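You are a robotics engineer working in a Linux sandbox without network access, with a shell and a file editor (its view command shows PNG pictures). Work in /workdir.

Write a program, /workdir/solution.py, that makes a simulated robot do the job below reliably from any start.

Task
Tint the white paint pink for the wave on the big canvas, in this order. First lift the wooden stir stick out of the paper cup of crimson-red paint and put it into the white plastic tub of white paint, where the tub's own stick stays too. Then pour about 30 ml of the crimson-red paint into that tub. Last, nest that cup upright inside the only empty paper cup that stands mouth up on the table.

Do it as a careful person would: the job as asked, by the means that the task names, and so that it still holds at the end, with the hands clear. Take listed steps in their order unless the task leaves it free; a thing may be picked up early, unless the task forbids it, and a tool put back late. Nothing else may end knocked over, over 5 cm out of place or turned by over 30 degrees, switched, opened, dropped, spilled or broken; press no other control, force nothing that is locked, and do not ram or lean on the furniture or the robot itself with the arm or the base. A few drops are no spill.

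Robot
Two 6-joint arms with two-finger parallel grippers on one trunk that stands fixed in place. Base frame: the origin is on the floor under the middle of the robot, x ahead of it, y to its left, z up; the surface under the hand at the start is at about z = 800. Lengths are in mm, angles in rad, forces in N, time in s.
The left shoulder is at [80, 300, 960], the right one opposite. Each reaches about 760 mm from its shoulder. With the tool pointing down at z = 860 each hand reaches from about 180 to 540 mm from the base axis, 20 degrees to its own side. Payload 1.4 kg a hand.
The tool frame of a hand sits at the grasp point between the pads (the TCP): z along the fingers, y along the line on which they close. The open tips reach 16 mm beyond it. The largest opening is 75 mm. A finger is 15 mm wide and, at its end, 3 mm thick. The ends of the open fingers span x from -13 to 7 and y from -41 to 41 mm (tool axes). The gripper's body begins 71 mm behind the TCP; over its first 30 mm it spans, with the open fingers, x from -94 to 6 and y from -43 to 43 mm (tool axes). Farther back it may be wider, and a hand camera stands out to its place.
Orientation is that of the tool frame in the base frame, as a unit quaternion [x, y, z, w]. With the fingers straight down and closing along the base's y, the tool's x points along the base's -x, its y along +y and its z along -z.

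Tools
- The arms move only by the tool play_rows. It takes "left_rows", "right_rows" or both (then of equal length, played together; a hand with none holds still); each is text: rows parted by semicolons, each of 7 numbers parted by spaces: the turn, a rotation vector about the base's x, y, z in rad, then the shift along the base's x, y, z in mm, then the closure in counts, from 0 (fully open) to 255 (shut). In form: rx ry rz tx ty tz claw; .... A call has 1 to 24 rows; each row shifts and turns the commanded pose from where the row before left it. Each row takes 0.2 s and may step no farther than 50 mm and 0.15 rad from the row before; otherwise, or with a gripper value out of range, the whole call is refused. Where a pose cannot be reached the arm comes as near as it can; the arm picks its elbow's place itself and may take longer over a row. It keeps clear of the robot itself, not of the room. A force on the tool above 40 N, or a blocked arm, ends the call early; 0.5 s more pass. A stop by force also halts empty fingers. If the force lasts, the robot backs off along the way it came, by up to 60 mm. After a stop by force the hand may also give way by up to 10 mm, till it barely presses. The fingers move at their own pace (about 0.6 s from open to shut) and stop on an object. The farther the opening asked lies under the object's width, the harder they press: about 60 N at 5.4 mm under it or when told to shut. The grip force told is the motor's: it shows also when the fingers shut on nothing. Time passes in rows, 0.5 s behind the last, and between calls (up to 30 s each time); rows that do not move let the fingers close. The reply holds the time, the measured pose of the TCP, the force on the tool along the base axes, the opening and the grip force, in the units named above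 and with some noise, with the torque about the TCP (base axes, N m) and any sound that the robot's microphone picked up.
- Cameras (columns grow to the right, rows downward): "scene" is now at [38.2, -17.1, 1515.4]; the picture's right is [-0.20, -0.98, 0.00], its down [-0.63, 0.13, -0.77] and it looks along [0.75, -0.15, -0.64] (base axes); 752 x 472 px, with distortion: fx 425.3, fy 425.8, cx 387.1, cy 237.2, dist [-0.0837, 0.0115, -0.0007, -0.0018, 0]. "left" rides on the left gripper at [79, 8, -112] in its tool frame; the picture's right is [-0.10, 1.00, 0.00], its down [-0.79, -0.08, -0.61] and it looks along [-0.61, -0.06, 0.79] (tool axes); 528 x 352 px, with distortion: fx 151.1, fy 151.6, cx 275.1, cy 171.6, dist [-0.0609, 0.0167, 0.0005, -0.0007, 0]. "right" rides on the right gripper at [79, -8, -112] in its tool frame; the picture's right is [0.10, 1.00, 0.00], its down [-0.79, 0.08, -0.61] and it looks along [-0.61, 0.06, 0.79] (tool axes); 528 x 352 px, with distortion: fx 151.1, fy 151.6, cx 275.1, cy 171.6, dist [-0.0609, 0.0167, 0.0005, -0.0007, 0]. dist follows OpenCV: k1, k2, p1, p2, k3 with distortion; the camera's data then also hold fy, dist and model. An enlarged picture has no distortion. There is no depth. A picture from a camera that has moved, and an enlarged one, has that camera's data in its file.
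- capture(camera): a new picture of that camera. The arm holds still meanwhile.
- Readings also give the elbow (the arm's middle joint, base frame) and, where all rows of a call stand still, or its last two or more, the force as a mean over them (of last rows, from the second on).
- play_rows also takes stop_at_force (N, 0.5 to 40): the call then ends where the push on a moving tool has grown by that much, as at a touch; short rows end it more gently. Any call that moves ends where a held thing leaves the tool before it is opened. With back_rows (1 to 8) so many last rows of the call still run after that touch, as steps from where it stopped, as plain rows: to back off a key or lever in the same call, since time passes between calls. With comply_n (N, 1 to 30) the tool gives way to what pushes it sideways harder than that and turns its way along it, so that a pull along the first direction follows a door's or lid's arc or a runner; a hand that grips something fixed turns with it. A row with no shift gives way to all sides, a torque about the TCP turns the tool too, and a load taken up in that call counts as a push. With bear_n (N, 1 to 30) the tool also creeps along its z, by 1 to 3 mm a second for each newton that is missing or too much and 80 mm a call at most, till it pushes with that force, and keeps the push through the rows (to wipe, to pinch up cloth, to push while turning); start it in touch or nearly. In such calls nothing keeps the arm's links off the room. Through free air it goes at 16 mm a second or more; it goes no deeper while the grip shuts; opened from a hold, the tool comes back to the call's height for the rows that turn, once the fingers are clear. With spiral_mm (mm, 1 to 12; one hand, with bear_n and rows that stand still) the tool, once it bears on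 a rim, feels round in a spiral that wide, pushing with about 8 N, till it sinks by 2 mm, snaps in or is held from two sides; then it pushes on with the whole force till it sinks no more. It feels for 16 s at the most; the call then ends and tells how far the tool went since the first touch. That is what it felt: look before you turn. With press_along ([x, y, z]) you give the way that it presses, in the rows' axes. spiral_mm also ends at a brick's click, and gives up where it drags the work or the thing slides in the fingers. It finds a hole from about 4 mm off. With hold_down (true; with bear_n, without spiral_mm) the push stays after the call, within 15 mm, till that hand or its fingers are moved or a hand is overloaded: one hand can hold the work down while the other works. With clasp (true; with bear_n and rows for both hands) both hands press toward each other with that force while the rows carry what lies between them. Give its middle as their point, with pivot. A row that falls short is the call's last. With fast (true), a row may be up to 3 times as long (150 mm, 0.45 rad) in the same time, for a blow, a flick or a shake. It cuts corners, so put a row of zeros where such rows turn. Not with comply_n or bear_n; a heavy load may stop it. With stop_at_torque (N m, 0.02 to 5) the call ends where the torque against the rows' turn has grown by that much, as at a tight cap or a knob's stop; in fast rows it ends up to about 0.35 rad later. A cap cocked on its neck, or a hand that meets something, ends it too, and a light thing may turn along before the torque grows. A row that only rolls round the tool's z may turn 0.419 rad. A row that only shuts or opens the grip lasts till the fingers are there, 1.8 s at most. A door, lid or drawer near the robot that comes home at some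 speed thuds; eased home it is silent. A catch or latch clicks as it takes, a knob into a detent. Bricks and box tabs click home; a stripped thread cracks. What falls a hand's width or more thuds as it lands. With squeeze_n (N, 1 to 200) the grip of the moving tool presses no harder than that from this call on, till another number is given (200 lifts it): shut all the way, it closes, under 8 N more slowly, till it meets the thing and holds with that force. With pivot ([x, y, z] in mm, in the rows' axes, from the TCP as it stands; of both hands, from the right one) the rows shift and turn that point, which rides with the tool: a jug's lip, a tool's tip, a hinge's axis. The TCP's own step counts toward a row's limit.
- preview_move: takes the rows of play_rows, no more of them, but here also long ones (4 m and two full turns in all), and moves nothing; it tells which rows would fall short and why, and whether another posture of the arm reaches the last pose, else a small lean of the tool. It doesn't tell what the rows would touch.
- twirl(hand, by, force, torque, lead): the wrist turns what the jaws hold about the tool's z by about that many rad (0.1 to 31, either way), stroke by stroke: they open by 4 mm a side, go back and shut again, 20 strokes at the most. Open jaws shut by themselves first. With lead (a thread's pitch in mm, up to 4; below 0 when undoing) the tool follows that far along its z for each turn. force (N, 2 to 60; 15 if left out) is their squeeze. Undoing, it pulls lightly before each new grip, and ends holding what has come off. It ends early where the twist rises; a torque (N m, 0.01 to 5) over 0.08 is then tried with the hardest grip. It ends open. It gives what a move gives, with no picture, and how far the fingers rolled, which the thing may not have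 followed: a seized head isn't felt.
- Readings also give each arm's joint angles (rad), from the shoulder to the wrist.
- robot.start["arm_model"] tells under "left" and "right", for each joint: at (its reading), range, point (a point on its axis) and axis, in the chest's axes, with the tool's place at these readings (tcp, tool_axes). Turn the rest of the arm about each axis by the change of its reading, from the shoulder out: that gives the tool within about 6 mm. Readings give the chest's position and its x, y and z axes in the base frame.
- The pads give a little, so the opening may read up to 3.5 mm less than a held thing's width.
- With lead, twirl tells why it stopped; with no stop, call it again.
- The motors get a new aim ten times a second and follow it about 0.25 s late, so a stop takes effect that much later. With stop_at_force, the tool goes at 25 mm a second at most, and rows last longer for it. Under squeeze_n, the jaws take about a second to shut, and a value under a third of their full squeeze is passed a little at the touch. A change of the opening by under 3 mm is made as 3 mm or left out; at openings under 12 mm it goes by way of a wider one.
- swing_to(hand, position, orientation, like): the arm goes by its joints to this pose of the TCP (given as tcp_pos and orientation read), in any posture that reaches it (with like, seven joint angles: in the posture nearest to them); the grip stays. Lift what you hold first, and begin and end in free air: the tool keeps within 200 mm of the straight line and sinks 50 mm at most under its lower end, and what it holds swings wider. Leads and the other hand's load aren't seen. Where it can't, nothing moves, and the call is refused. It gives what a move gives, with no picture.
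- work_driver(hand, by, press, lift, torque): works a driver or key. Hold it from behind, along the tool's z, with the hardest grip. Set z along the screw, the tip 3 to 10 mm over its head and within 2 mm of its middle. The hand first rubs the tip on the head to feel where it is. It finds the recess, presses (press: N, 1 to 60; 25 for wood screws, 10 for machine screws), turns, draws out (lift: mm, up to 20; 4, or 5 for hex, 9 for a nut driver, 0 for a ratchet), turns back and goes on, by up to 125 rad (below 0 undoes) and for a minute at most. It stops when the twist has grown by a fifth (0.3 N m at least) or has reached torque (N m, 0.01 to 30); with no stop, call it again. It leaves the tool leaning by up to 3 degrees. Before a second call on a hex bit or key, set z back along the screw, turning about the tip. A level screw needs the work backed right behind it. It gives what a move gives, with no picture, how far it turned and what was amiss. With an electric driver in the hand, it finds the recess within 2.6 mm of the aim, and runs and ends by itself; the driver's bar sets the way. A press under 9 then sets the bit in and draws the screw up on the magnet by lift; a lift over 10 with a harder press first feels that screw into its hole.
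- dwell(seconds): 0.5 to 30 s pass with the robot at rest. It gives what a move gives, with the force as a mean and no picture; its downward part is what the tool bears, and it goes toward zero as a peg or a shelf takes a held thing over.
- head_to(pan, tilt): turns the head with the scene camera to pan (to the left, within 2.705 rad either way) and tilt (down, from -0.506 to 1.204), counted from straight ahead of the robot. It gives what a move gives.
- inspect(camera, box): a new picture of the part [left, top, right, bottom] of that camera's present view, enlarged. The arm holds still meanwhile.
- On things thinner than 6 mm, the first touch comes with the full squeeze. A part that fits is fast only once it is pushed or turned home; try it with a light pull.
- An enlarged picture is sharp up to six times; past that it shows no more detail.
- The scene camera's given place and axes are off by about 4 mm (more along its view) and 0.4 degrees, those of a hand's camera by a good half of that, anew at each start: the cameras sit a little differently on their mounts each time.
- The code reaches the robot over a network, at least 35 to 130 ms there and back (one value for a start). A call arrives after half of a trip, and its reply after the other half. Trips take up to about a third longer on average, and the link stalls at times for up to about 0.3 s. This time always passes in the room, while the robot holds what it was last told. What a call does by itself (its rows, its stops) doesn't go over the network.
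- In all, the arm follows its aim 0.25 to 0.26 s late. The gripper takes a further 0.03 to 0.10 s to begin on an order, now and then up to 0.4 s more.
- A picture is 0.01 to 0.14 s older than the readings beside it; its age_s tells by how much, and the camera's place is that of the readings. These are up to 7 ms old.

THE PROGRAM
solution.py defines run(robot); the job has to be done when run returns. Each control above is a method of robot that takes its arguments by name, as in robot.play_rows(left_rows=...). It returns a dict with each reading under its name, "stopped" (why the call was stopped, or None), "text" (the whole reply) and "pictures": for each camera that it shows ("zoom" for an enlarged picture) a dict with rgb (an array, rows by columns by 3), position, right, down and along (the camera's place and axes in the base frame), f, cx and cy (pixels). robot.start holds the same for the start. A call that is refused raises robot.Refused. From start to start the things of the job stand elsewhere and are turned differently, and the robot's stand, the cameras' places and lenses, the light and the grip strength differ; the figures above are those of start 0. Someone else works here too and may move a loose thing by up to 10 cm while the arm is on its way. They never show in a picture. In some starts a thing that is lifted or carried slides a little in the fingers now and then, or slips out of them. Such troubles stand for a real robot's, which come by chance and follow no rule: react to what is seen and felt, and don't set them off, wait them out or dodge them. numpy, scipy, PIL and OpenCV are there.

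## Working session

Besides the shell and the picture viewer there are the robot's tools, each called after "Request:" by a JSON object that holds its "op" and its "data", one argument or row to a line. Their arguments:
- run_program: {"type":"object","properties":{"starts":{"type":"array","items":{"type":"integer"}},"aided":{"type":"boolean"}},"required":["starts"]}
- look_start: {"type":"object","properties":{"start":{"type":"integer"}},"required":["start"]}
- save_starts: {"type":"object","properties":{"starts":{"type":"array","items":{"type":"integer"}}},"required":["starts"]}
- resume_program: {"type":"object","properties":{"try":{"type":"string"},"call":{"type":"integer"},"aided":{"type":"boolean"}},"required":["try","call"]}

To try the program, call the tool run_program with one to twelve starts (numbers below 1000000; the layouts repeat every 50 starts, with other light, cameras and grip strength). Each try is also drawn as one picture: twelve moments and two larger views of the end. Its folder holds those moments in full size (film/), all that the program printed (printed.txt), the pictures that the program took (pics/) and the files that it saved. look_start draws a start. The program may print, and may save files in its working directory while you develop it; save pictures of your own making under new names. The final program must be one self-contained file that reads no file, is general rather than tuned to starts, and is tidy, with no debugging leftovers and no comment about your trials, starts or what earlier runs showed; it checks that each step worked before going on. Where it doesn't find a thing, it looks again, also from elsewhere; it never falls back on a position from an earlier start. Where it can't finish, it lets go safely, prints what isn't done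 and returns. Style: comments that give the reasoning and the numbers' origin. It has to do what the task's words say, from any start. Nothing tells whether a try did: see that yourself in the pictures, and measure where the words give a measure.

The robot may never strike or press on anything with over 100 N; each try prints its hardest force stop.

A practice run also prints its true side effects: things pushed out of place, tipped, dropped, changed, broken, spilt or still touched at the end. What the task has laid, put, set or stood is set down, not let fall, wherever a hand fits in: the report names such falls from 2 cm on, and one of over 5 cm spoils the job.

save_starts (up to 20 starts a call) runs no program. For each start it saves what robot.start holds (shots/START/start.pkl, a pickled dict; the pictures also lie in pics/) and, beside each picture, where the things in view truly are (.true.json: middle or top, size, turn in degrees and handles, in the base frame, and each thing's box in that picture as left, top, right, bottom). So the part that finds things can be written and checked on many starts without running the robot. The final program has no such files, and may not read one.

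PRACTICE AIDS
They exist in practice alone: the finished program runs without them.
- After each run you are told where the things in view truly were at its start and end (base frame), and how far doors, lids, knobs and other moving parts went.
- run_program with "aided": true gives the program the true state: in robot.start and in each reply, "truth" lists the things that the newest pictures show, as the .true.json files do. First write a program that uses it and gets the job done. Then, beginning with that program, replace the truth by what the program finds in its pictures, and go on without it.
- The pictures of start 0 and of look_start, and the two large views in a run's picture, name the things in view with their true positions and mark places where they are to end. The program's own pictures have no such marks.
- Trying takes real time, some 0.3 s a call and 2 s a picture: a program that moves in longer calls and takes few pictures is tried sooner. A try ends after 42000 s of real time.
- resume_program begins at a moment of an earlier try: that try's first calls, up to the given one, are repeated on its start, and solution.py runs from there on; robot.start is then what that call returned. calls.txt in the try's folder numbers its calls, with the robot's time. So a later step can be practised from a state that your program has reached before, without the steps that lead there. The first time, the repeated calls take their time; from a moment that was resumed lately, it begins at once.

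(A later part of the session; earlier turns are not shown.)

Request:
{"op": "run_program", "data": {
  "starts": [1,8,14,20,30,38,15,26,33,37],
  "aided": true
}}

```text
start 1: the program ran to its end; ended at 43 s after 36 calls; force stops 0; side effects: none; picture: runs/009_start1/film.png
truly, at the start (base frame, mm): magenta stir stick middle [675.0, -62.0, 867.0], turned 148.0 degrees; white paint tub middle [510.0, -135.0, 854.0], turned 90.0 degrees; magenta paint cup middle [693.0, -73.0, 839.0], turned 90.0 degrees; empty paper cup middle [753.0, 132.0, 839.0], turned -169.0 degrees; white stir stick middle [507.0, -126.0, 861.0], turned 109.0 degrees; upturned paper cup middle [654.0, -178.0, 839.0], turned -50.0 degrees; airbrush middle [522.0, 42.0, 808.0], turned 179.0 degrees; airbrush trigger middle [512.0, 15.0, 811.0], slid to -0.0 (shut 0.0, open 3.0)
truly, at the end (base frame, mm): magenta stir stick middle [675.0, -62.0, 867.0], turned 148.0 degrees; white paint tub middle [510.0, -135.0, 854.0], turned 90.0 degrees; magenta paint cup middle [693.0, -73.0, 839.0], turned 90.0 degrees; empty paper cup middle [753.0, 132.0, 839.0], turned -169.0 degrees; blue stir stick middle [758.0, -18.0, 867.0], turned -173.0 degrees; blue paint cup middle [779.0, -16.0, 839.0], turned 90.0 degrees; upturned paper cup middle [654.0, -178.0, 839.0], turned -50.0 degrees; airbrush trigger middle [512.0, 15.0, 811.0], slid to -0.0 (shut 0.0, open 3.0); airbrush middle [522.0, 42.0, 808.0], turned 179.0 degrees; violet stir stick middle [884.0, -32.0, 867.0], turned 167.0 degrees; white stir stick middle [507.0, -126.0, 861.0], turned 109.0 degrees; violet paint cup middle [905.0, -37.0, 839.0], turned 90.0 degrees; purple stir stick middle [989.0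, -55.0, 866.0], turned 154.0 degrees; purple paint cup middle [1009.0, -64.0, 839.0], turned 90.0 degrees; upturned paper cup middle [1060.0, -164.0, 839.0], turned -91.0 degrees
truly, parts that move: airbrush trigger slides from 0 (shut) to 3 (open) mm: -0 at the start, -0 to -0 on the way, -0 at the end
7.8>1.6>3.1 0.6 5.1>1.6>3.7 2.3>1.8>2.7 2.2>0.8 2.8>2.2>1.6 2.3>0.9 3.8>1.4 2.4>3.8>1.3 0.7

start 8: the program ran to its end; ended at 42 s after 34 calls; force stops 0; side effects: none; picture: runs/009_start8/film.png
truly, at the start (base frame, mm): magenta stir stick middle [575.0, -62.0, 867.0], turned 148.0 degrees; white paint tub middle [410.0, -135.0, 854.0], turned 90.0 degrees; magenta paint cup middle [593.0, -73.0, 839.0], turned 90.0 degrees; empty paper cup middle [684.0, 125.0, 839.0], turned -144.0 degrees; white stir stick middle [407.0, -126.0, 861.0], turned 109.0 degrees; upturned paper cup middle [554.0, -178.0, 839.0], turned -50.0 degrees; airbrush middle [422.0, 42.0, 808.0], turned 179.0 degrees; airbrush trigger middle [412.0, 15.0, 811.0], slid to -0.0 (shut 0.0, open 3.0); large wet canvas middle [750.0, -450.0, 893.0], turned 90.0 degrees; blue stir stick middle [658.0, -18.0, 867.0], turned -173.0 degrees; blue paint cup middle [679.0, -16.0, 839.0], turned 90.0 degrees; upturned paper cup middle [554.0, -722.0, 839.0], turned -50.0 degrees
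truly, at the end (base frame, mm): magenta stir stick middle [575.0, -62.0, 867.0], turned 148.0 degrees; white paint tub middle [410.0, -135.0, 854.0], turned 90.0 degrees; magenta paint cup middle [593.0, -73.0, 839.0], turned 90.0 degrees; empty paper cup middle [684.0, 125.0, 839.0], turned -144.0 degrees; blue stir stick middle [658.0, -18.0, 867.0], turned -173.0 degrees; blue paint cup middle [679.0, -16.0, 839.0], turned 90.0 degrees; violet stir stick middle [784.0, -32.0, 867.0], turned 167.0 degrees; violet paint cup middle [805.0, -37.0, 839.0], turned 90.0 degrees; upturned paper cup middle [554.0, -178.0, 839.0], turned -50.0 degrees; purple stir stick middle [889.0, -55.0, 866.0], turned 154.0 degrees; purple paint cup middle [909.0, -64.0, 839.0], turned 90.0 degrees; airbrush trigger middle [412.0, 15.0, 811.0], slid to -0.0 (shut 0.0, open 3.0); airbrush middle [422.0, 42.0, 808.0], turned 179.0 degrees; white stir stick middle [407.0, -126.0, 861.0], turned 109.0 degrees; upturned paper cup middle [960.0, -164.0, 839.0], turned -91.0 degrees; large wet canvas middle [750.0, -450.0, 893.0], turned 90.0 degrees
truly, parts that move: airbrush trigger slides from 0 (shut) to 3 (open) mm: -0 at the start, -0 to -0 on the way, -0 at the end
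6.2>2.6>3.3 1.2 3.9>0.5 1.6>2.2>6.4 7.9>10.9>2.7 0.4 2.6>1.2 1.8>2.3>1.9 2.3>1.8>1.5 2.3>1.3

start 14: the program ran to its end; ended at 42 s after 33 calls; force stops 0; side effects: none; picture: runs/009_start14/film.png
truly, at the start (base frame, mm): magenta stir stick middle [625.0, -62.0, 867.0], turned 148.0 degrees; white paint tub middle [460.0, -135.0, 854.0], turned 90.0 degrees; magenta paint cup middle [643.0, -73.0, 839.0], turned 90.0 degrees; empty paper cup middle [720.0, 80.0, 839.0], turned 161.0 degrees; white stir stick middle [457.0, -126.0, 861.0], turned 109.0 degrees; upturned paper cup middle [604.0, -178.0, 839.0], turned -50.0 degrees; airbrush middle [472.0, 42.0, 808.0], turned 179.0 degrees; airbrush trigger middle [462.0, 15.0, 811.0], slid to -0.0 (shut 0.0, open 3.0); blue stir stick middle [708.0, -18.0, 867.0], turned -173.0 degrees; large wet canvas middle [800.0, -450.0, 893.0], turned 90.0 degrees; blue paint cup middle [729.0, -16.0, 839.0], turned 90.0 degrees
truly, at the end (base frame, mm): magenta stir stick middle [625.0, -62.0, 867.0], turned 148.0 degrees; white paint tub middle [460.0, -135.0, 854.0], turned 90.0 degrees; magenta paint cup middle [643.0, -73.0, 839.0], turned 90.0 degrees; empty paper cup middle [720.0, 80.0, 839.0], turned 161.0 degrees; blue stir stick middle [708.0, -18.0, 867.0], turned -173.0 degrees; blue paint cup middle [729.0, -16.0, 839.0], turned 90.0 degrees; violet stir stick middle [834.0, -32.0, 867.0], turned 167.0 degrees; upturned paper cup middle [604.0, -178.0, 839.0], turned -50.0 degrees; violet paint cup middle [855.0, -37.0, 839.0], turned 90.0 degrees; airbrush trigger middle [462.0, 15.0, 811.0], slid to -0.0 (shut 0.0, open 3.0); airbrush middle [472.0, 42.0, 808.0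], turned 179.0 degrees; white stir stick middle [457.0, -126.0, 861.0], turned 109.0 degrees; purple stir stick middle [939.0, -55.0, 866.0], turned 154.0 degrees; purple paint cup middle [959.0, -64.0, 839.0], turned 90.0 degrees; upturned paper cup middle [1010.0, -164.0, 839.0], turned -91.0 degrees; upturned paper cup middle [604.0, -722.0, 839.0], turned -50.0 degrees
truly, parts that move: airbrush trigger slides from 0 (shut) to 3 (open) mm: -0 at the start, -0 to -0 on the way, -0 at the end
4.9>1.5>0.2 1.3 4.1>0.5 1.1 3.1>1.3 3.0>2.5>1.7 2.1>0.8 1.6>0.4 1.7>3.5>7.3 4.6>2.5>2.9

start 20: the program ran to its end; ended at 46 s after 37 calls; force stops 0; side effects: none; picture: runs/009_start20/film.png
truly, at the start (base frame, mm): magenta stir stick middle [725.0, -62.0, 867.0], turned 148.0 degrees; white paint tub middle [560.0, -135.0, 854.0], turned 90.0 degrees; magenta paint cup middle [743.0, -73.0, 839.0], turned 90.0 degrees; empty paper cup middle [770.0, 107.0, 839.0], turned -68.0 degrees; white stir stick middle [557.0, -126.0, 861.0], turned 109.0 degrees; airbrush middle [572.0, 42.0, 808.0], turned 179.0 degrees; upturned paper cup middle [704.0, -178.0, 839.0], turned -50.0 degrees
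truly, at the end (base frame, mm): magenta stir stick middle [725.0, -62.0, 867.0], turned 148.0 degrees; white paint tub middle [560.0, -135.0, 854.0], turned 90.0 degrees; magenta paint cup middle [743.0, -73.0, 839.0], turned 90.0 degrees; empty paper cup middle [770.0, 107.0, 839.0], turned -68.0 degrees; blue stir stick middle [808.0, -18.0, 867.0], turned -173.0 degrees; airbrush trigger middle [562.0, 15.0, 811.0], slid to -0.0 (shut 0.0, open 3.0); airbrush middle [572.0, 42.0, 808.0], turned 179.0 degrees; blue paint cup middle [829.0, -16.0, 839.0], turned 90.0 degrees; white stir stick middle [557.0, -126.0, 861.0], turned 109.0 degrees; upturned paper cup middle [704.0, -178.0, 839.0], turned -50.0 degrees; violet stir stick middle [934.0, -32.0, 867.0], turned 167.0 degrees; violet paint cup middle [955.0, -37.0, 839.0], turned 90.0 degrees; purple stir stick middle [1039.0, -55.0, 866.0], turned 154.0 degrees; purple paint cup middle [1059.0, -64.0, 839.0], turned 90.0 degrees
truly, parts that move: airbrush trigger slides from 0 (shut) to 3 (open) mm: -0 at the start, -0 to -0 on the way, -0 at the end
0.7 2.3>1.4 4.3>2.9>3.0 2.1>3.5>4.3 4.4>2.2>1.4 3.6>1.8>2.4 2.5>2.5>2.4 1.7>1.5 6.6>1.6>3.3 2.8>1.2

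start 30: the program ran to its end; ended at 41 s after 35 calls; force stops 0; side effects: none; picture: runs/009_start30/film.png
truly, at the start (base frame, mm): magenta stir stick middle [625.0, -12.0, 867.0], turned 148.0 degrees; white paint tub middle [460.0, -85.0, 854.0], turned 90.0 degrees; magenta paint cup middle [643.0, -23.0, 839.0], turned 90.0 degrees; empty paper cup middle [621.0, 126.0, 839.0], turned 174.0 degrees; white stir stick middle [457.0, -76.0, 861.0], turned 109.0 degrees; airbrush middle [472.0, 92.0, 808.0], turned 179.0 degrees; airbrush trigger middle [462.0, 65.0, 811.0], slid to -0.0 (shut 0.0, open 3.0); upturned paper cup middle [604.0, -128.0, 839.0], turned -50.0 degrees; blue stir stick middle [708.0, 32.0, 867.0], turned -173.0 degrees; large wet canvas middle [800.0, -400.0, 893.0], turned 90.0 degrees; upturned paper cup middle [604.0, -672.0, 839.0], turned -50.0 degrees; blue paint cup middle [729.0, 34.0, 839.0], turned 90.0 degrees
truly, at the end (base frame, mm): magenta stir stick middle [625.0, -12.0, 867.0], turned 148.0 degrees; white paint tub middle [460.0, -85.0, 854.0], turned 90.0 degrees; magenta paint cup middle [643.0, -23.0, 839.0], turned 90.0 degrees; empty paper cup middle [621.0, 126.0, 839.0], turned 174.0 degrees; blue stir stick middle [708.0, 32.0, 867.0], turned -173.0 degrees; blue paint cup middle [729.0, 34.0, 839.0], turned 90.0 degrees; violet stir stick middle [834.0, 18.0, 867.0], turned 167.0 degrees; upturned paper cup middle [604.0, -128.0, 839.0], turned -50.0 degrees; violet paint cup middle [855.0, 13.0, 839.0], turned 90.0 degrees; white stir stick middle [457.0, -76.0, 861.0], turned 109.0 degrees; airbrush trigger middle [462.0, 65.0, 811.0], slid to -0.0 (shut 0.0, open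 3.0); airbrush middle [472.0, 92.0, 808.0], turned 179.0 degrees; purple stir stick middle [939.0, -5.0, 866.0], turned 154.0 degrees; purple paint cup middle [959.0, -14.0, 839.0], turned 90.0 degrees; upturned paper cup middle [1010.0, -114.0, 839.0], turned -91.0 degrees; upturned paper cup middle [604.0, -672.0, 839.0], turned -50.0 degrees
truly, parts that move: airbrush trigger slides from 0 (shut) to 3 (open) mm: -0 at the start, -0 to -0 on the way, -0 at the end
3.2>2.0>1.2 1.0 3.0>2.2>2.0 2.2>1.4 4.4>1.3 2.9>2.6>3.5 5.2>2.2>1.0 2.5>0.9 2.5>1.4 2.3>2.3>0.6

start 38: the program ran to its end; ended at 41 s after 34 calls; force stops 0; side effects: none; picture: runs/009_start38/film.png
truly, at the start (base frame, mm): magenta stir stick middle [675.0, -12.0, 867.0], turned 148.0 degrees; white paint tub middle [510.0, -85.0, 854.0], turned 90.0 degrees; magenta paint cup middle [693.0, -23.0, 839.0], turned 90.0 degrees; empty paper cup middle [811.0, 124.0, 839.0], turned 3.0 degrees; white stir stick middle [507.0, -76.0, 861.0], turned 109.0 degrees; airbrush middle [522.0, 92.0, 808.0], turned 179.0 degrees; airbrush trigger middle [512.0, 65.0, 811.0], slid to -0.0 (shut 0.0, open 3.0); upturned paper cup middle [654.0, -128.0, 839.0], turned -50.0 degrees; blue stir stick middle [758.0, 32.0, 867.0], turned -173.0 degrees
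truly, at the end (base frame, mm): magenta stir stick middle [675.0, -12.0, 867.0], turned 148.0 degrees; white paint tub middle [510.0, -85.0, 854.0], turned 90.0 degrees; magenta paint cup middle [693.0, -23.0, 839.0], turned 90.0 degrees; empty paper cup middle [811.0, 124.0, 839.0], turned 3.0 degrees; blue stir stick middle [758.0, 32.0, 867.0], turned -173.0 degrees; blue paint cup middle [779.0, 34.0, 839.0], turned 90.0 degrees; upturned paper cup middle [654.0, -128.0, 839.0], turned -50.0 degrees; white stir stick middle [507.0, -76.0, 861.0], turned 109.0 degrees; airbrush trigger middle [512.0, 65.0, 811.0], slid to -0.0 (shut 0.0, open 3.0); airbrush middle [522.0, 92.0, 808.0], turned 179.0 degrees; violet stir stick middle [884.0, 18.0, 867.0], turned 167.0 degrees; violet paint cup middle [905.0, 13.0, 839.0], turned 90.0 degrees; purple stir stick middle [989.0, -5.0, 866.0], turned 154.0 degrees; purple paint cup middle [1009.0, -14.0, 839.0], turned 90.0 degrees; upturned paper cup middle [1060.0, -114.0, 839.0], turned -91.0 degrees; upturned paper cup middle [654.0, -672.0, 839.0], turned -50.0 degrees
truly, parts that move: airbrush trigger slides from 0 (shut) to 3 (open) mm: -0 at the start, -0 to -0 on the way, -0 at the end
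2.8>2.1>1.9 1.2 2.6>1.4 0.3 3.0>4.1>5.5 1.7>3.5>2.6 5.1>5.9>2.0 1.5 1.5>2.2>2.2 0.6

start 15: the program ran to its end; ended at 41 s after 34 calls; force stops 0; side effects: none; picture: runs/009_start15/film.png
truly, at the start (base frame, mm): magenta stir stick middle [675.0, -112.0, 867.0], turned 148.0 degrees; white paint tub middle [510.0, -185.0, 854.0], turned 90.0 degrees; magenta paint cup middle [693.0, -123.0, 839.0], turned 90.0 degrees; empty paper cup middle [779.0, 58.0, 839.0], turned -180.0 degrees; white stir stick middle [507.0, -176.0, 861.0], turned 109.0 degrees; upturned paper cup middle [654.0, -228.0, 839.0], turned -50.0 degrees; airbrush trigger middle [512.0, -35.0, 811.0], slid to -0.0 (shut 0.0, open 3.0); airbrush middle [522.0, -8.0, 808.0], turned 179.0 degrees; blue stir stick middle [758.0, -68.0, 867.0], turned -173.0 degrees
truly, at the end (base frame, mm): magenta stir stick middle [675.0, -112.0, 867.0], turned 148.0 degrees; white paint tub middle [510.0, -185.0, 854.0], turned 90.0 degrees; magenta paint cup middle [693.0, -123.0, 839.0], turned 90.0 degrees; empty paper cup middle [779.0, 58.0, 839.0], turned -180.0 degrees; blue stir stick middle [758.0, -68.0, 867.0], turned -173.0 degrees; blue paint cup middle [779.0, -66.0, 839.0], turned 90.0 degrees; airbrush middle [522.0, -8.0, 808.0], turned 179.0 degrees; airbrush trigger middle [512.0, -35.0, 811.0], slid to -0.0 (shut 0.0, open 3.0); violet stir stick middle [884.0, -82.0, 867.0], turned 167.0 degrees; upturned paper cup middle [654.0, -228.0, 839.0], turned -50.0 degrees; white stir stick middle [507.0, -176.0, 861.0], turned 109.0 degrees; violet paint cup middle [905.0, -87.0, 839.0], turned 90.0 degrees; purple stir stick middle [989.0, -105.0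, 866.0], turned 154.0 degrees; purple paint cup middle [1009.0, -114.0, 839.0], turned 90.0 degrees
truly, parts that move: airbrush trigger slides from 0 (shut) to 3 (open) mm: -0 at the start, -0 to -0 on the way, -0 at the end
2.4>2.2>3.1 3.6>3.0>0.9 2.7>0.9 0.5 4.2>2.9>1.8 7.2>3.5>5.9 1.1 4.6>2.1>5.3 4.1>1.5 3.6>0.8

start 26: the program ran to its end; ended at 46 s after 39 calls; force stops 0; side effects: none; picture: runs/009_start26/film.png
truly, at the start (base frame, mm): magenta stir stick middle [625.0, -62.0, 867.0], turned 148.0 degrees; white paint tub middle [460.0, -135.0, 854.0], turned 90.0 degrees; magenta paint cup middle [643.0, -73.0, 839.0], turned 90.0 degrees; empty paper cup middle [619.0, 58.0, 839.0], turned 90.0 degrees; white stir stick middle [457.0, -126.0, 861.0], turned 109.0 degrees; upturned paper cup middle [604.0, -178.0, 839.0], turned -50.0 degrees; airbrush middle [472.0, 42.0, 808.0], turned 179.0 degrees; airbrush trigger middle [462.0, 15.0, 811.0], slid to -0.0 (shut 0.0, open 3.0); blue stir stick middle [708.0, -18.0, 867.0], turned -173.0 degrees; large wet canvas middle [800.0, -450.0, 893.0], turned 90.0 degrees; blue paint cup middle [729.0, -16.0, 839.0], turned 90.0 degrees
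truly, at the end (base frame, mm): magenta stir stick middle [625.0, -62.0, 867.0], turned 148.0 degrees; white paint tub middle [460.0, -135.0, 854.0], turned 90.0 degrees; magenta paint cup middle [643.0, -73.0, 839.0], turned 90.0 degrees; empty paper cup middle [619.0, 58.0, 839.0], turned 90.0 degrees; blue stir stick middle [708.0, -18.0, 867.0], turned -173.0 degrees; blue paint cup middle [729.0, -16.0, 839.0], turned 90.0 degrees; violet stir stick middle [834.0, -32.0, 867.0], turned 167.0 degrees; upturned paper cup middle [604.0, -178.0, 839.0], turned -50.0 degrees; violet paint cup middle [855.0, -37.0, 839.0], turned 90.0 degrees; airbrush trigger middle [462.0, 15.0, 811.0], slid to -0.0 (shut 0.0, open 3.0); airbrush middle [472.0, 42.0, 808.0], turned 179.0 degrees; white stir stick middle [457.0, -126.0, 861.0], turned 109.0 degrees; purple stir stick middle [939.0, -55.0, 866.0], turned 154.0 degrees; purple paint cup middle [959.0, -64.0, 839.0], turned 90.0 degrees; upturned paper cup middle [1010.0, -164.0, 839.0], turned -91.0 degrees; upturned paper cup middle [604.0, -722.0, 839.0], turned -50.0 degrees
truly, parts that move: airbrush trigger slides from 0 (shut) to 3 (open) mm: -0 at the start, -0 to -0 on the way, -0 at the end
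5.9>5.0>1.8 2.1>2.9>2.7 4.5>3.5>2.6 2.3>1.0 2.4>1.1 2.0>2.0>2.5 3.4>4.6>3.6 0.8 2.1>4.1>1.8 2.9>1.8>1.7

start 33: the program ran to its end; ended at 43 s after 35 calls; force stops 0; side effects: none; picture: runs/009_start33/film.png
truly, at the start (base frame, mm): magenta stir stick middle [725.0, -62.0, 867.0], turned 148.0 degrees; white paint tub middle [560.0, -135.0, 854.0], turned 90.0 degrees; magenta paint cup middle [743.0, -73.0, 839.0], turned 90.0 degrees; empty paper cup middle [737.0, 63.0, 839.0], turned 99.0 degrees; white stir stick middle [557.0, -126.0, 861.0], turned 109.0 degrees; airbrush middle [572.0, 42.0, 808.0], turned 179.0 degrees; upturned paper cup middle [704.0, -178.0, 839.0], turned -50.0 degrees
truly, at the end (base frame, mm): magenta stir stick middle [725.0, -62.0, 867.0], turned 148.0 degrees; white paint tub middle [560.0, -135.0, 854.0], turned 90.0 degrees; magenta paint cup middle [743.0, -73.0, 839.0], turned 90.0 degrees; empty paper cup middle [737.0, 63.0, 839.0], turned 99.0 degrees; blue stir stick middle [808.0, -18.0, 867.0], turned -173.0 degrees; airbrush trigger middle [562.0, 15.0, 811.0], slid to -0.0 (shut 0.0, open 3.0); airbrush middle [572.0, 42.0, 808.0], turned 179.0 degrees; blue paint cup middle [829.0, -16.0, 839.0], turned 90.0 degrees; white stir stick middle [557.0, -126.0, 861.0], turned 109.0 degrees; upturned paper cup middle [704.0, -178.0, 839.0], turned -50.0 degrees; violet stir stick middle [934.0, -32.0, 867.0], turned 167.0 degrees; violet paint cup middle [955.0, -37.0, 839.0], turned 90.0 degrees; purple stir stick middle [1039.0, -55.0, 866.0], turned 154.0 degrees; purple paint cup middle [1059.0, -64.0, 839.0], turned 90.0 degrees
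truly, parts that move: airbrush trigger slides from 0 (shut) to 3 (open) mm: -0 at the start, -0 to -0 on the way, -0 at the end
5.6>3.3>1.3 4.5>4.7>6.8 1.4 8.2>8.2>5.7 5.1>2.8>1.2 5.0>1.2 3.5>1.4 3.8>0.7 3.6>4.3>6.2 1.3

start 37: the program ran to its end; ended at 45 s after 36 calls; force stops 0; side effects: none; picture: runs/009_start37/film.png
truly, at the start (base frame, mm): magenta stir stick middle [675.0, -12.0, 867.0], turned 148.0 degrees; white paint tub middle [510.0, -85.0, 854.0], turned 90.0 degrees; magenta paint cup middle [693.0, -23.0, 839.0], turned 90.0 degrees; empty paper cup middle [805.0, 137.0, 839.0], turned -99.0 degrees; white stir stick middle [507.0, -76.0, 861.0], turned 109.0 degrees; airbrush middle [522.0, 92.0, 808.0], turned 179.0 degrees; airbrush trigger middle [512.0, 65.0, 811.0], slid to -0.0 (shut 0.0, open 3.0); upturned paper cup middle [654.0, -128.0, 839.0], turned -50.0 degrees; blue stir stick middle [758.0, 32.0, 867.0], turned -173.0 degrees
truly, at the end (base frame, mm): magenta stir stick middle [675.0, -12.0, 867.0], turned 148.0 degrees; white paint tub middle [510.0, -85.0, 854.0], turned 90.0 degrees; magenta paint cup middle [693.0, -23.0, 839.0], turned 90.0 degrees; empty paper cup middle [805.0, 137.0, 839.0], turned -99.0 degrees; blue stir stick middle [758.0, 32.0, 867.0], turned -173.0 degrees; blue paint cup middle [779.0, 34.0, 839.0], turned 90.0 degrees; upturned paper cup middle [654.0, -128.0, 839.0], turned -50.0 degrees; white stir stick middle [507.0, -76.0, 861.0], turned 109.0 degrees; airbrush trigger middle [512.0, 65.0, 811.0], slid to -0.0 (shut 0.0, open 3.0); violet stir stick middle [884.0, 18.0, 867.0], turned 167.0 degrees; airbrush middle [522.0, 92.0, 808.0], turned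 179.0 degrees; violet paint cup middle [905.0, 13.0, 839.0], turned 90.0 degrees; purple stir stick middle [989.0, -5.0, 866.0], turned 154.0 degrees; purple paint cup middle [1009.0, -14.0, 839.0], turned 90.0 degrees; upturned paper cup middle [1060.0, -114.0, 839.0], turned -91.0 degrees; upturned paper cup middle [654.0, -672.0, 839.0], turned -50.0 degrees
truly, parts that move: airbrush trigger slides from 0 (shut) to 3 (open) mm: -0 at the start, -0 to -0 on the way, -0 at the end
2.5>1.3 2.1>1.0 3.3>2.5>1.7 2.7>2.4>2.1 8.9>7.1>1.7 6.3>1.1 7.7>4.7>4.4 3.9>3.2>3.8 2.5>1.8>2.8 0.8
```

```bash
cd /workdir; ls; ls dev tmp runs; wc -l dev/*.py
```

```text
dev
pics
runs
shots
solution.py
start0
tmp
dev:
a_geom.py
arm0.py
b_vision.py
c_space.py
d_arm.py
dbg.py
e1.py
kin.py
p1.py
p2.py
p3.py
p4.py
p5.py

runs:
003_start0
004_start20
005_start6
006_start6
007_start6
008_start1
008_start2
008_start3
008_start4
009_start1
009_start14
009_start15
009_start20
009_start26
009_start30
009_start33
009_start37
009_start38
009_start8

tmp:
box.py
cupcal.py
hand.py
list.py
m.png
mont.py
reach.py
t.py
util.py
v.py
  152 dev/a_geom.py
   37 dev/arm0.py
  149 dev/b_vision.py
   43 dev/c_space.py
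  132 dev/d_arm.py
   19 dev/dbg.py
   36 dev/e1.py
   48 dev/kin.py
   60 dev/p1.py
   44 dev/p2.py
   37 dev/p3.py
   28 dev/p4.py
   24 dev/p5.py
  809 total
```

```bash
cd /workdir; cat dev/a_geom.py dev/b_vision.py
```

```text
import cv2
import numpy as np
from scipy.ndimage import map_coordinates
from scipy.spatial.transform import Rotation

rad = np.radians
UP = np.array([0.0, 0.0, 1.0])

# Sizes of the things in mm, measured in enlarged pictures.
TABLE = 800.0
CUP_H, CUP_R0, CUP_FLARE = 78.0, 25.4, 0.125    # wall radius = CUP_R0 + CUP_FLARE * height
CUP_BAND = (15.6, 60.1)                         # heights of the teal band's edges
CUP_BEAD = (35.6, 76.3)                         # radius and height of the rolled rim's middle
TUB_H, TUB_R = 108.0, 55.0
STICK_L, STICK_W = 150.0, 15.0
CANVAS_TOP = TABLE + 108.0                      # a 30 mm frame on upturned cups
CLUTTER_TOP = TABLE + 32.0                      # the airbrush, the tallest thing that lies flat


# ---------------------------------------------------------------- geometry

def unit(v):
    v = np.asarray(v, float)
    return v / np.linalg.norm(v, axis=-1, keepdims=True)


def turn(vector):
    return Rotation.from_rotvec(vector).as_matrix()


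def turn_vector(matrix):
    return Rotation.from_matrix(matrix).as_rotvec()


def turn_onto(a, b):
    """The least turn that takes direction a to direction b."""
    axis = np.cross(a, b)
    sine = np.linalg.norm(axis)
    return turn(axis / max(sine, 1e-12) * np.arctan2(sine, np.dot(a, b)))


def heading(angle):
    angle = np.asarray(angle, float)
    return np.stack([np.cos(angle), np.sin(angle), 0 * angle], -1)


def bearing(v):
    return np.arctan2(v[..., 1], v[..., 0])


def tool_axes(azimuth, pitch):
    """Fingers toward azimuth, dipped by pitch, closing level, the camera below them."""
    z = heading(azimuth) * np.cos(pitch) - UP * np.sin(pitch)
    y = heading(azimuth + np.pi / 2)
    return np.column_stack([np.cross(y, z), y, z])


def between(a, b, fractions):
    """Poses (position, axes) on the straight way from pose a to pose b."""
    v = turn_vector(b[1] @ a[1].T)
    return [(a[0] + t * (b[0] - a[0]), turn(t * v) @ a[1]) for t in fractions]


def shifted(pose, by):
    return pose[0] + by, pose[1]


def turned(pose, matrix, pivot):
    return pivot + matrix @ (pose[0] - pivot), matrix @ pose[1]


def project(view, points):
    d = np.asarray(points, float) - view["position"]
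    depth = np.maximum(d @ view["along"], 1e-3)
    x, y = d @ view["right"] / depth, d @ view["down"] / depth
    if "dist" in view:
        k1, k2, p1, p2, k3 = view["dist"]
        r2 = np.minimum(x * x + y * y, 6.0)     # the lens formula holds only inside the picture
        s = 1 + r2 * (k1 + r2 * (k2 + r2 * k3))
        x, y = (x * s + 2 * p1 * x * y + p2 * (r2 + 2 * x * x),
                y * s + 2 * p2 * x * y + p1 * (r2 + 2 * y * y))
    return np.stack([view["cx"] + view["f"] * x, view["cy"] + view.get("fy", view["f"]) * y], -1)


def rays(view, pixels):
    pixels = np.asarray(pixels, float)
    lens = np.array([[view["f"], 0, view["cx"]], [0, view.get("fy", view["f"]), view["cy"]], [0, 0, 1]])
    xy = cv2.undistortPoints(pixels.reshape(-1, 1, 2), lens, np.asarray(view.get("dist", np.zeros(5)), float))
    xy = xy.reshape(pixels.shape)
    return unit(view["along"] + xy[..., :1] * view["right"] + xy[..., 1:] * view["down"])


def on_level(view, pixels, z):
    d = rays(view, pixels)
    return view["position"] + d * ((z - view["position"][2]) / d[..., 2:])


class Kinematics:
    """Closed-form joint angles of one arm: a swivel, three parallel hinges, wrist yaw and roll."""

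    def __init__(self, start, side):
        model = start["arm_model"][side]
        point = np.array(model["point"]) + start["chest position"]
        tcp = np.array(model["tcp"]) + start["chest position"]
        x, _, z = np.array(model["tool_axes"])
        self.swivel = point[0]
        self.shoulder = np.array([np.linalg.norm((point[1] - point[0])[:2]), point[1][2]])
        self.upper = np.linalg.norm(point[3] - point[1])
        self.fore = np.linalg.norm(point[4] - point[3])
        # The last two axes cross in the wrist's middle.
        self.wrist = np.array([(point[6] - tcp) @ x, 0.0, (point[5] - tcp) @ z])
        self.link = (point[5] - point[4]) @ z
        fore = point[4] - point[3]
        self.crook = model["at"][1] + model["at"][3] - np.arctan2(np.hypot(*fore[:2]), fore[2])
        self.limits = np.array(model["range"])[[1, 3, 4, 5, 6]]

    def solve(self, poses):
        """Joint angles (pose, joint), and how far the arm could still stretch in mm."""
        p, axes = np.array([q[0] for q in poses]), np.array([q[1] for q in poses])
        w = p + axes @ self.wrist - self.swivel * [1, 1, 0]
        out = heading(bearing(w))
        across = np.cross(UP, out)
        z = axes[:, :, 2]
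        dip = np.arctan2((z * out).sum(1), z[:, 2]) % (2 * np.pi)
        yaw = np.arcsin(np.clip((z * across).sum(1), -1, 1))
        flat = unit(across - z * (z * across).sum(1, keepdims=True))
        roll = np.arctan2((flat * axes[:, :, 0]).sum(1), (flat * axes[:, :, 1]).sum(1))
        r = np.hypot(w[:, 0], w[:, 1]) - self.shoulder[0] - self.link * np.sin(dip)
        h = w[:, 2] - self.shoulder[1] - self.link * np.cos(dip)
        span, a, b = np.hypot(r, h), self.upper, self.fore
        bend = np.arccos(np.clip((span ** 2 - a * a - b * b) / (2 * a * b), -1, 1))
        lean = np.arctan2(r, h) - np.arctan2(b * np.sin(bend), a + b * np.cos(bend))
        elbow = bend + self.crook
        return np.stack([bearing(w), lean, elbow, dip - lean - elbow, np.pi / 2 + yaw, roll], 1), a + b - span

    def slack(self, poses):
        """How far each pose lies inside the arm's range in mm; 0.1 rad to a joint's end counts as 20."""
        q, stretch = self.solve(poses)
        room = np.minimum(q[:, 1:] - self.limits[:, 0], self.limits[:, 1] - q[:, 1:]).min(1)
        return np.minimum(stretch, 200 * room)

    def place(self, q):
        """The pose for six joint angles as solve counts them."""
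        out, across = heading(q[0]), heading(q[0] + np.pi / 2)
        dip = q[1] + q[2] + q[3]
        w = self.swivel * [1, 1, 0] + self.shoulder[0] * out + self.shoulder[1] * UP
        for length, angle in ((self.upper, q[1]), (self.fore, q[1] + q[2] - self.crook), (self.link, dip)):
            w = w + length * (np.sin(angle) * out + np.cos(angle) * UP)
        z = np.sin(dip) * out + np.cos(dip) * UP
        axes = np.column_stack([np.cross(across, z), across, z])
        axes = axes @ turn([np.pi / 2 - q[4], 0, 0]) @ turn([0, 0, q[5]])
        return w - axes @ self.wrist, axes


# ---------------------------------------------------------------- seeing

def channel(view, name):
    """A colour measure of the picture, made once. Ratios don't depend on the light's strength."""
    if name not in view:
        r, g, b = cv2.GaussianBlur(view["rgb"].astype(np.float32), (0, 0), 0.8).transpose(2, 0, 1)
        total = r + g + b + 30
        view[name] = {"teal": lambda: (g + b - 2 * r) / total,
                      "red": lambda: (2 * r - 2 * g) / total,
                      "wood": lambda: (np.minimum(r, 1.35 * g) + np.minimum(g, r) - 2 * b) / total,
                      "colour": lambda: (np.maximum(r, np.maximum(g, b)) - np.minimum(r, np.minimum(g, b))) / total,
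                      "light": lambda: np.log(total)}[name]()
    return view[name]


def sample(image, pixels):
    pixels = np.asarray(pixels)
    return map_coordinates(image, [pixels[..., 1], pixels[..., 0]], order=1, cval=np.nan)


def ring(base, axis, radius, height, angles, toward):
    """Points on a round thing; angle 0 faces the point `toward`."""
    e1 = unit((toward - base) - axis * np.dot(toward - base, axis))
    radius, height, angles = (a[..., None] for a in np.broadcast_arrays(radius, height, angles))
    return base + height * axis + radius * (np.cos(angles) * e1 + np.sin(angles) * np.cross(axis, e1))


def side_angle(base, axis, r0, flare, eye):
    """Where a cone's outline lies, counted round it from the side that faces the eye."""
    height = np.dot(eye - base, axis)
    away = np.linalg.norm(eye - base - height * axis)
    return np.arccos(np.clip((r0 + flare * height) / away, -0.95, 0.95))


def cup_radius(height):
    return CUP_R0 + CUP_FLARE * np.asarray(height)


def fit_edges(view, outline, guess, sigma, reaches):
    """Draws a model onto the picture's edges.

    outline(params) gives curves as (points, direction across the curve, channel, kind, least
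    strength); kind is "fall" (the channel drops along that direction), "step" (it changes either
    way) or "ridge". Each pass looks `reach` mm to both sides of each curve and solves for the
    params, which sigma ties loosely to the guess. Returns them and, per curve, the share of its
    points that found an edge where the model has it.
    """
    guess, sigma = np.asarray(guess, float), np.asarray(sigma, float)
    params = guess.copy()
    for reach in reaches:
        curves = outline(params)
        found, normals, strong, scales = [], [], [], []
        for points, across, name, kind, least in curves:
            pixels = project(view, points)
            scale = view["f"] / max(np.mean((points - view["position"]) @ view["along"]), 20.0)
            n = unit(np.gradient(pixels, axis=0)[:, ::-1] * [1, -1] + 1e-9)
            n *= np.sign(((project(view, points + across) - pixels) * n).sum(1, keepdims=True) + 1e-9)
            offsets = np.linspace(-1, 1, 61) * max(reach * scale, 1.5)

            def at(more):
                return sample(channel(view, name), pixels[:, None] + (offsets + more)[:, None] * n[:, None])

            if kind == "ridge":
                half = max(1.7 * scale, 1.5)
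                response = at(0) + 0.5 * (at(half / 3) + at(-half / 3)) - at(half) - at(-half)
                response = response / 2
            else:
                half = max(0.7 * scale, 1.2)
                response = at(-half) - at(half)
                response = np.abs(response) if kind == "step" else response
            response = np.nan_to_num(response)
            best = (response * (1 - 0.3 * np.linspace(-1, 1, 61) ** 2)).argmax(1)
            found.append(pixels + offsets[best][:, None] * n)
            normals.append(n)
            strong.append(response[np.arange(len(best)), best] > least)
            scales.append(np.full(len(best), scale))
        sizes = np.cumsum([len(s) for s in strong])[:-1]
        found, normals, strong, scales = (np.concatenate(a) for a in (found, normals, strong, scales))

        def misses(q):
            pixels = project(view, np.concatenate([c[0] for c in outline(q)]))
            return ((pixels - found) * normals).sum(1) / scales

        slope = np.stack([(misses(params + d) - misses(params)) / d.sum()
                          for d in np.diag(np.minimum(sigma, 1.0) * 0.01)], 1)
        noise = np.maximum(reach / 6, 0.4 / scales)
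        miss, step = misses(params), np.zeros(len(params))
        for widen in (6, 4, 2.5, 1.5, 1, 1):
            weight = strong / (1 + ((miss + slope @ step) / (noise * widen)) ** 2) ** 2 / noise ** 2
            step = np.linalg.solve(slope.T @ (slope * weight[:, None]) + np.diag(sigma ** -2.0),
                                   (guess - params) / sigma ** 2 - slope.T @ (weight * miss))
        params = params + step
    hits = strong & (np.abs(misses(params)) < np.maximum(0.7, 1.0 / scales))
    return params, np.array([h.mean() for h in np.split(hits, sizes)])


def cup_outline(eye, base, axis):
    low, high = CUP_BAND
    side = side_angle(base, axis, CUP_R0, CUP_FLARE, eye)
    arc, heights = np.linspace(-0.9, 0.9, 36) * side, np.linspace(low + 2, high - 2, 20)
    curves = [(ring(base, axis, cup_radius(h), h, arc, eye), way * axis, "teal", "fall", 0.07)
              for h, way in ((high, 1), (low, -1))]
    for angle in (side, -side):
        points = ring(base, axis, cup_radius(heights), heights, angle, eye)
        curves.append((points, unit(points - base - heights[:, None] * axis), "teal", "fall", 0.07))
    if unit(eye - base - CUP_H * axis) @ axis > 0.35:       # from lower down the rim shows no ridge
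        points = ring(base, axis, *CUP_BEAD, np.linspace(0, 2 * np.pi, 60, endpoint=False), eye)
        curves.append((points, unit(points - base - CUP_BEAD[1] * axis), "light", "ridge", 0.03))
    return curves


def band_score(view, bases, axis):
    """For each place of a cup's foot: how well a teal band between two white ones shows there."""
    middle, eye = bases.mean(0), view["position"]
    side = side_angle(middle, axis, CUP_R0, CUP_FLARE, eye)
    angles = np.linspace(-0.85, 0.85, 7) * side

    def teal(radius, heights, angles):
        offsets = ring(middle, axis, radius, heights, angles, eye).reshape(-1, 3) - middle
        values = sample(channel(view, "teal"), project(view, bases[:, None] + offsets))
        return np.clip((np.nan_to_num(values, nan=0.17) - 0.1) / 0.14, 0, 1).mean(1)

    inner, outer = np.array([[20.0], [38.0], [56.0]]), np.array([[5.0], [11.0], [65.0], [70.0]])
    beside = teal(cup_radius(inner) + 5, inner, np.array([side, -side]))
    return teal(cup_radius(inner), inner, angles) - teal(cup_radius(outer), outer, angles) - 0.4 * beside


def fit_cup(view, base, axis=UP, search=0.0, place=30.0, lean=0.2):
    """The cup near `base`: its foot, its axis and the share of its outline that was seen."""
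    eye = view["position"]
    if search:
        look = unit(base + 40 * axis - eye)
        side = unit(np.cross(look, axis))
        steps = np.linspace(-search, search, 21)
        grid = np.stack(np.meshgrid(steps, steps, steps[::5] * 0.7), -1).reshape(-1, 3)
        bases = base + grid @ np.array([side, np.cross(look, side), look])
        base = bases[(band_score(view, bases, axis) - 0.1 * ((grid / search) ** 2).mean(1)).argmax()]
    e1 = unit(np.cross(axis, eye - base))
    e2, middle = np.cross(axis, e1), base + 40 * axis

    def pose(q):
        tilted = unit(axis + q[3] * e1 + q[4] * e2)
        return middle + q[:3] - 40 * tilted, tilted

    q, hits = fit_edges(view, lambda q: cup_outline(eye, *pose(q)), np.zeros(5),
                        np.r_[np.broadcast_to(place, 3), lean, lean], (8, 6, 4, 3, 2, 1.5, 1.5))
    return (*pose(q), hits)
```

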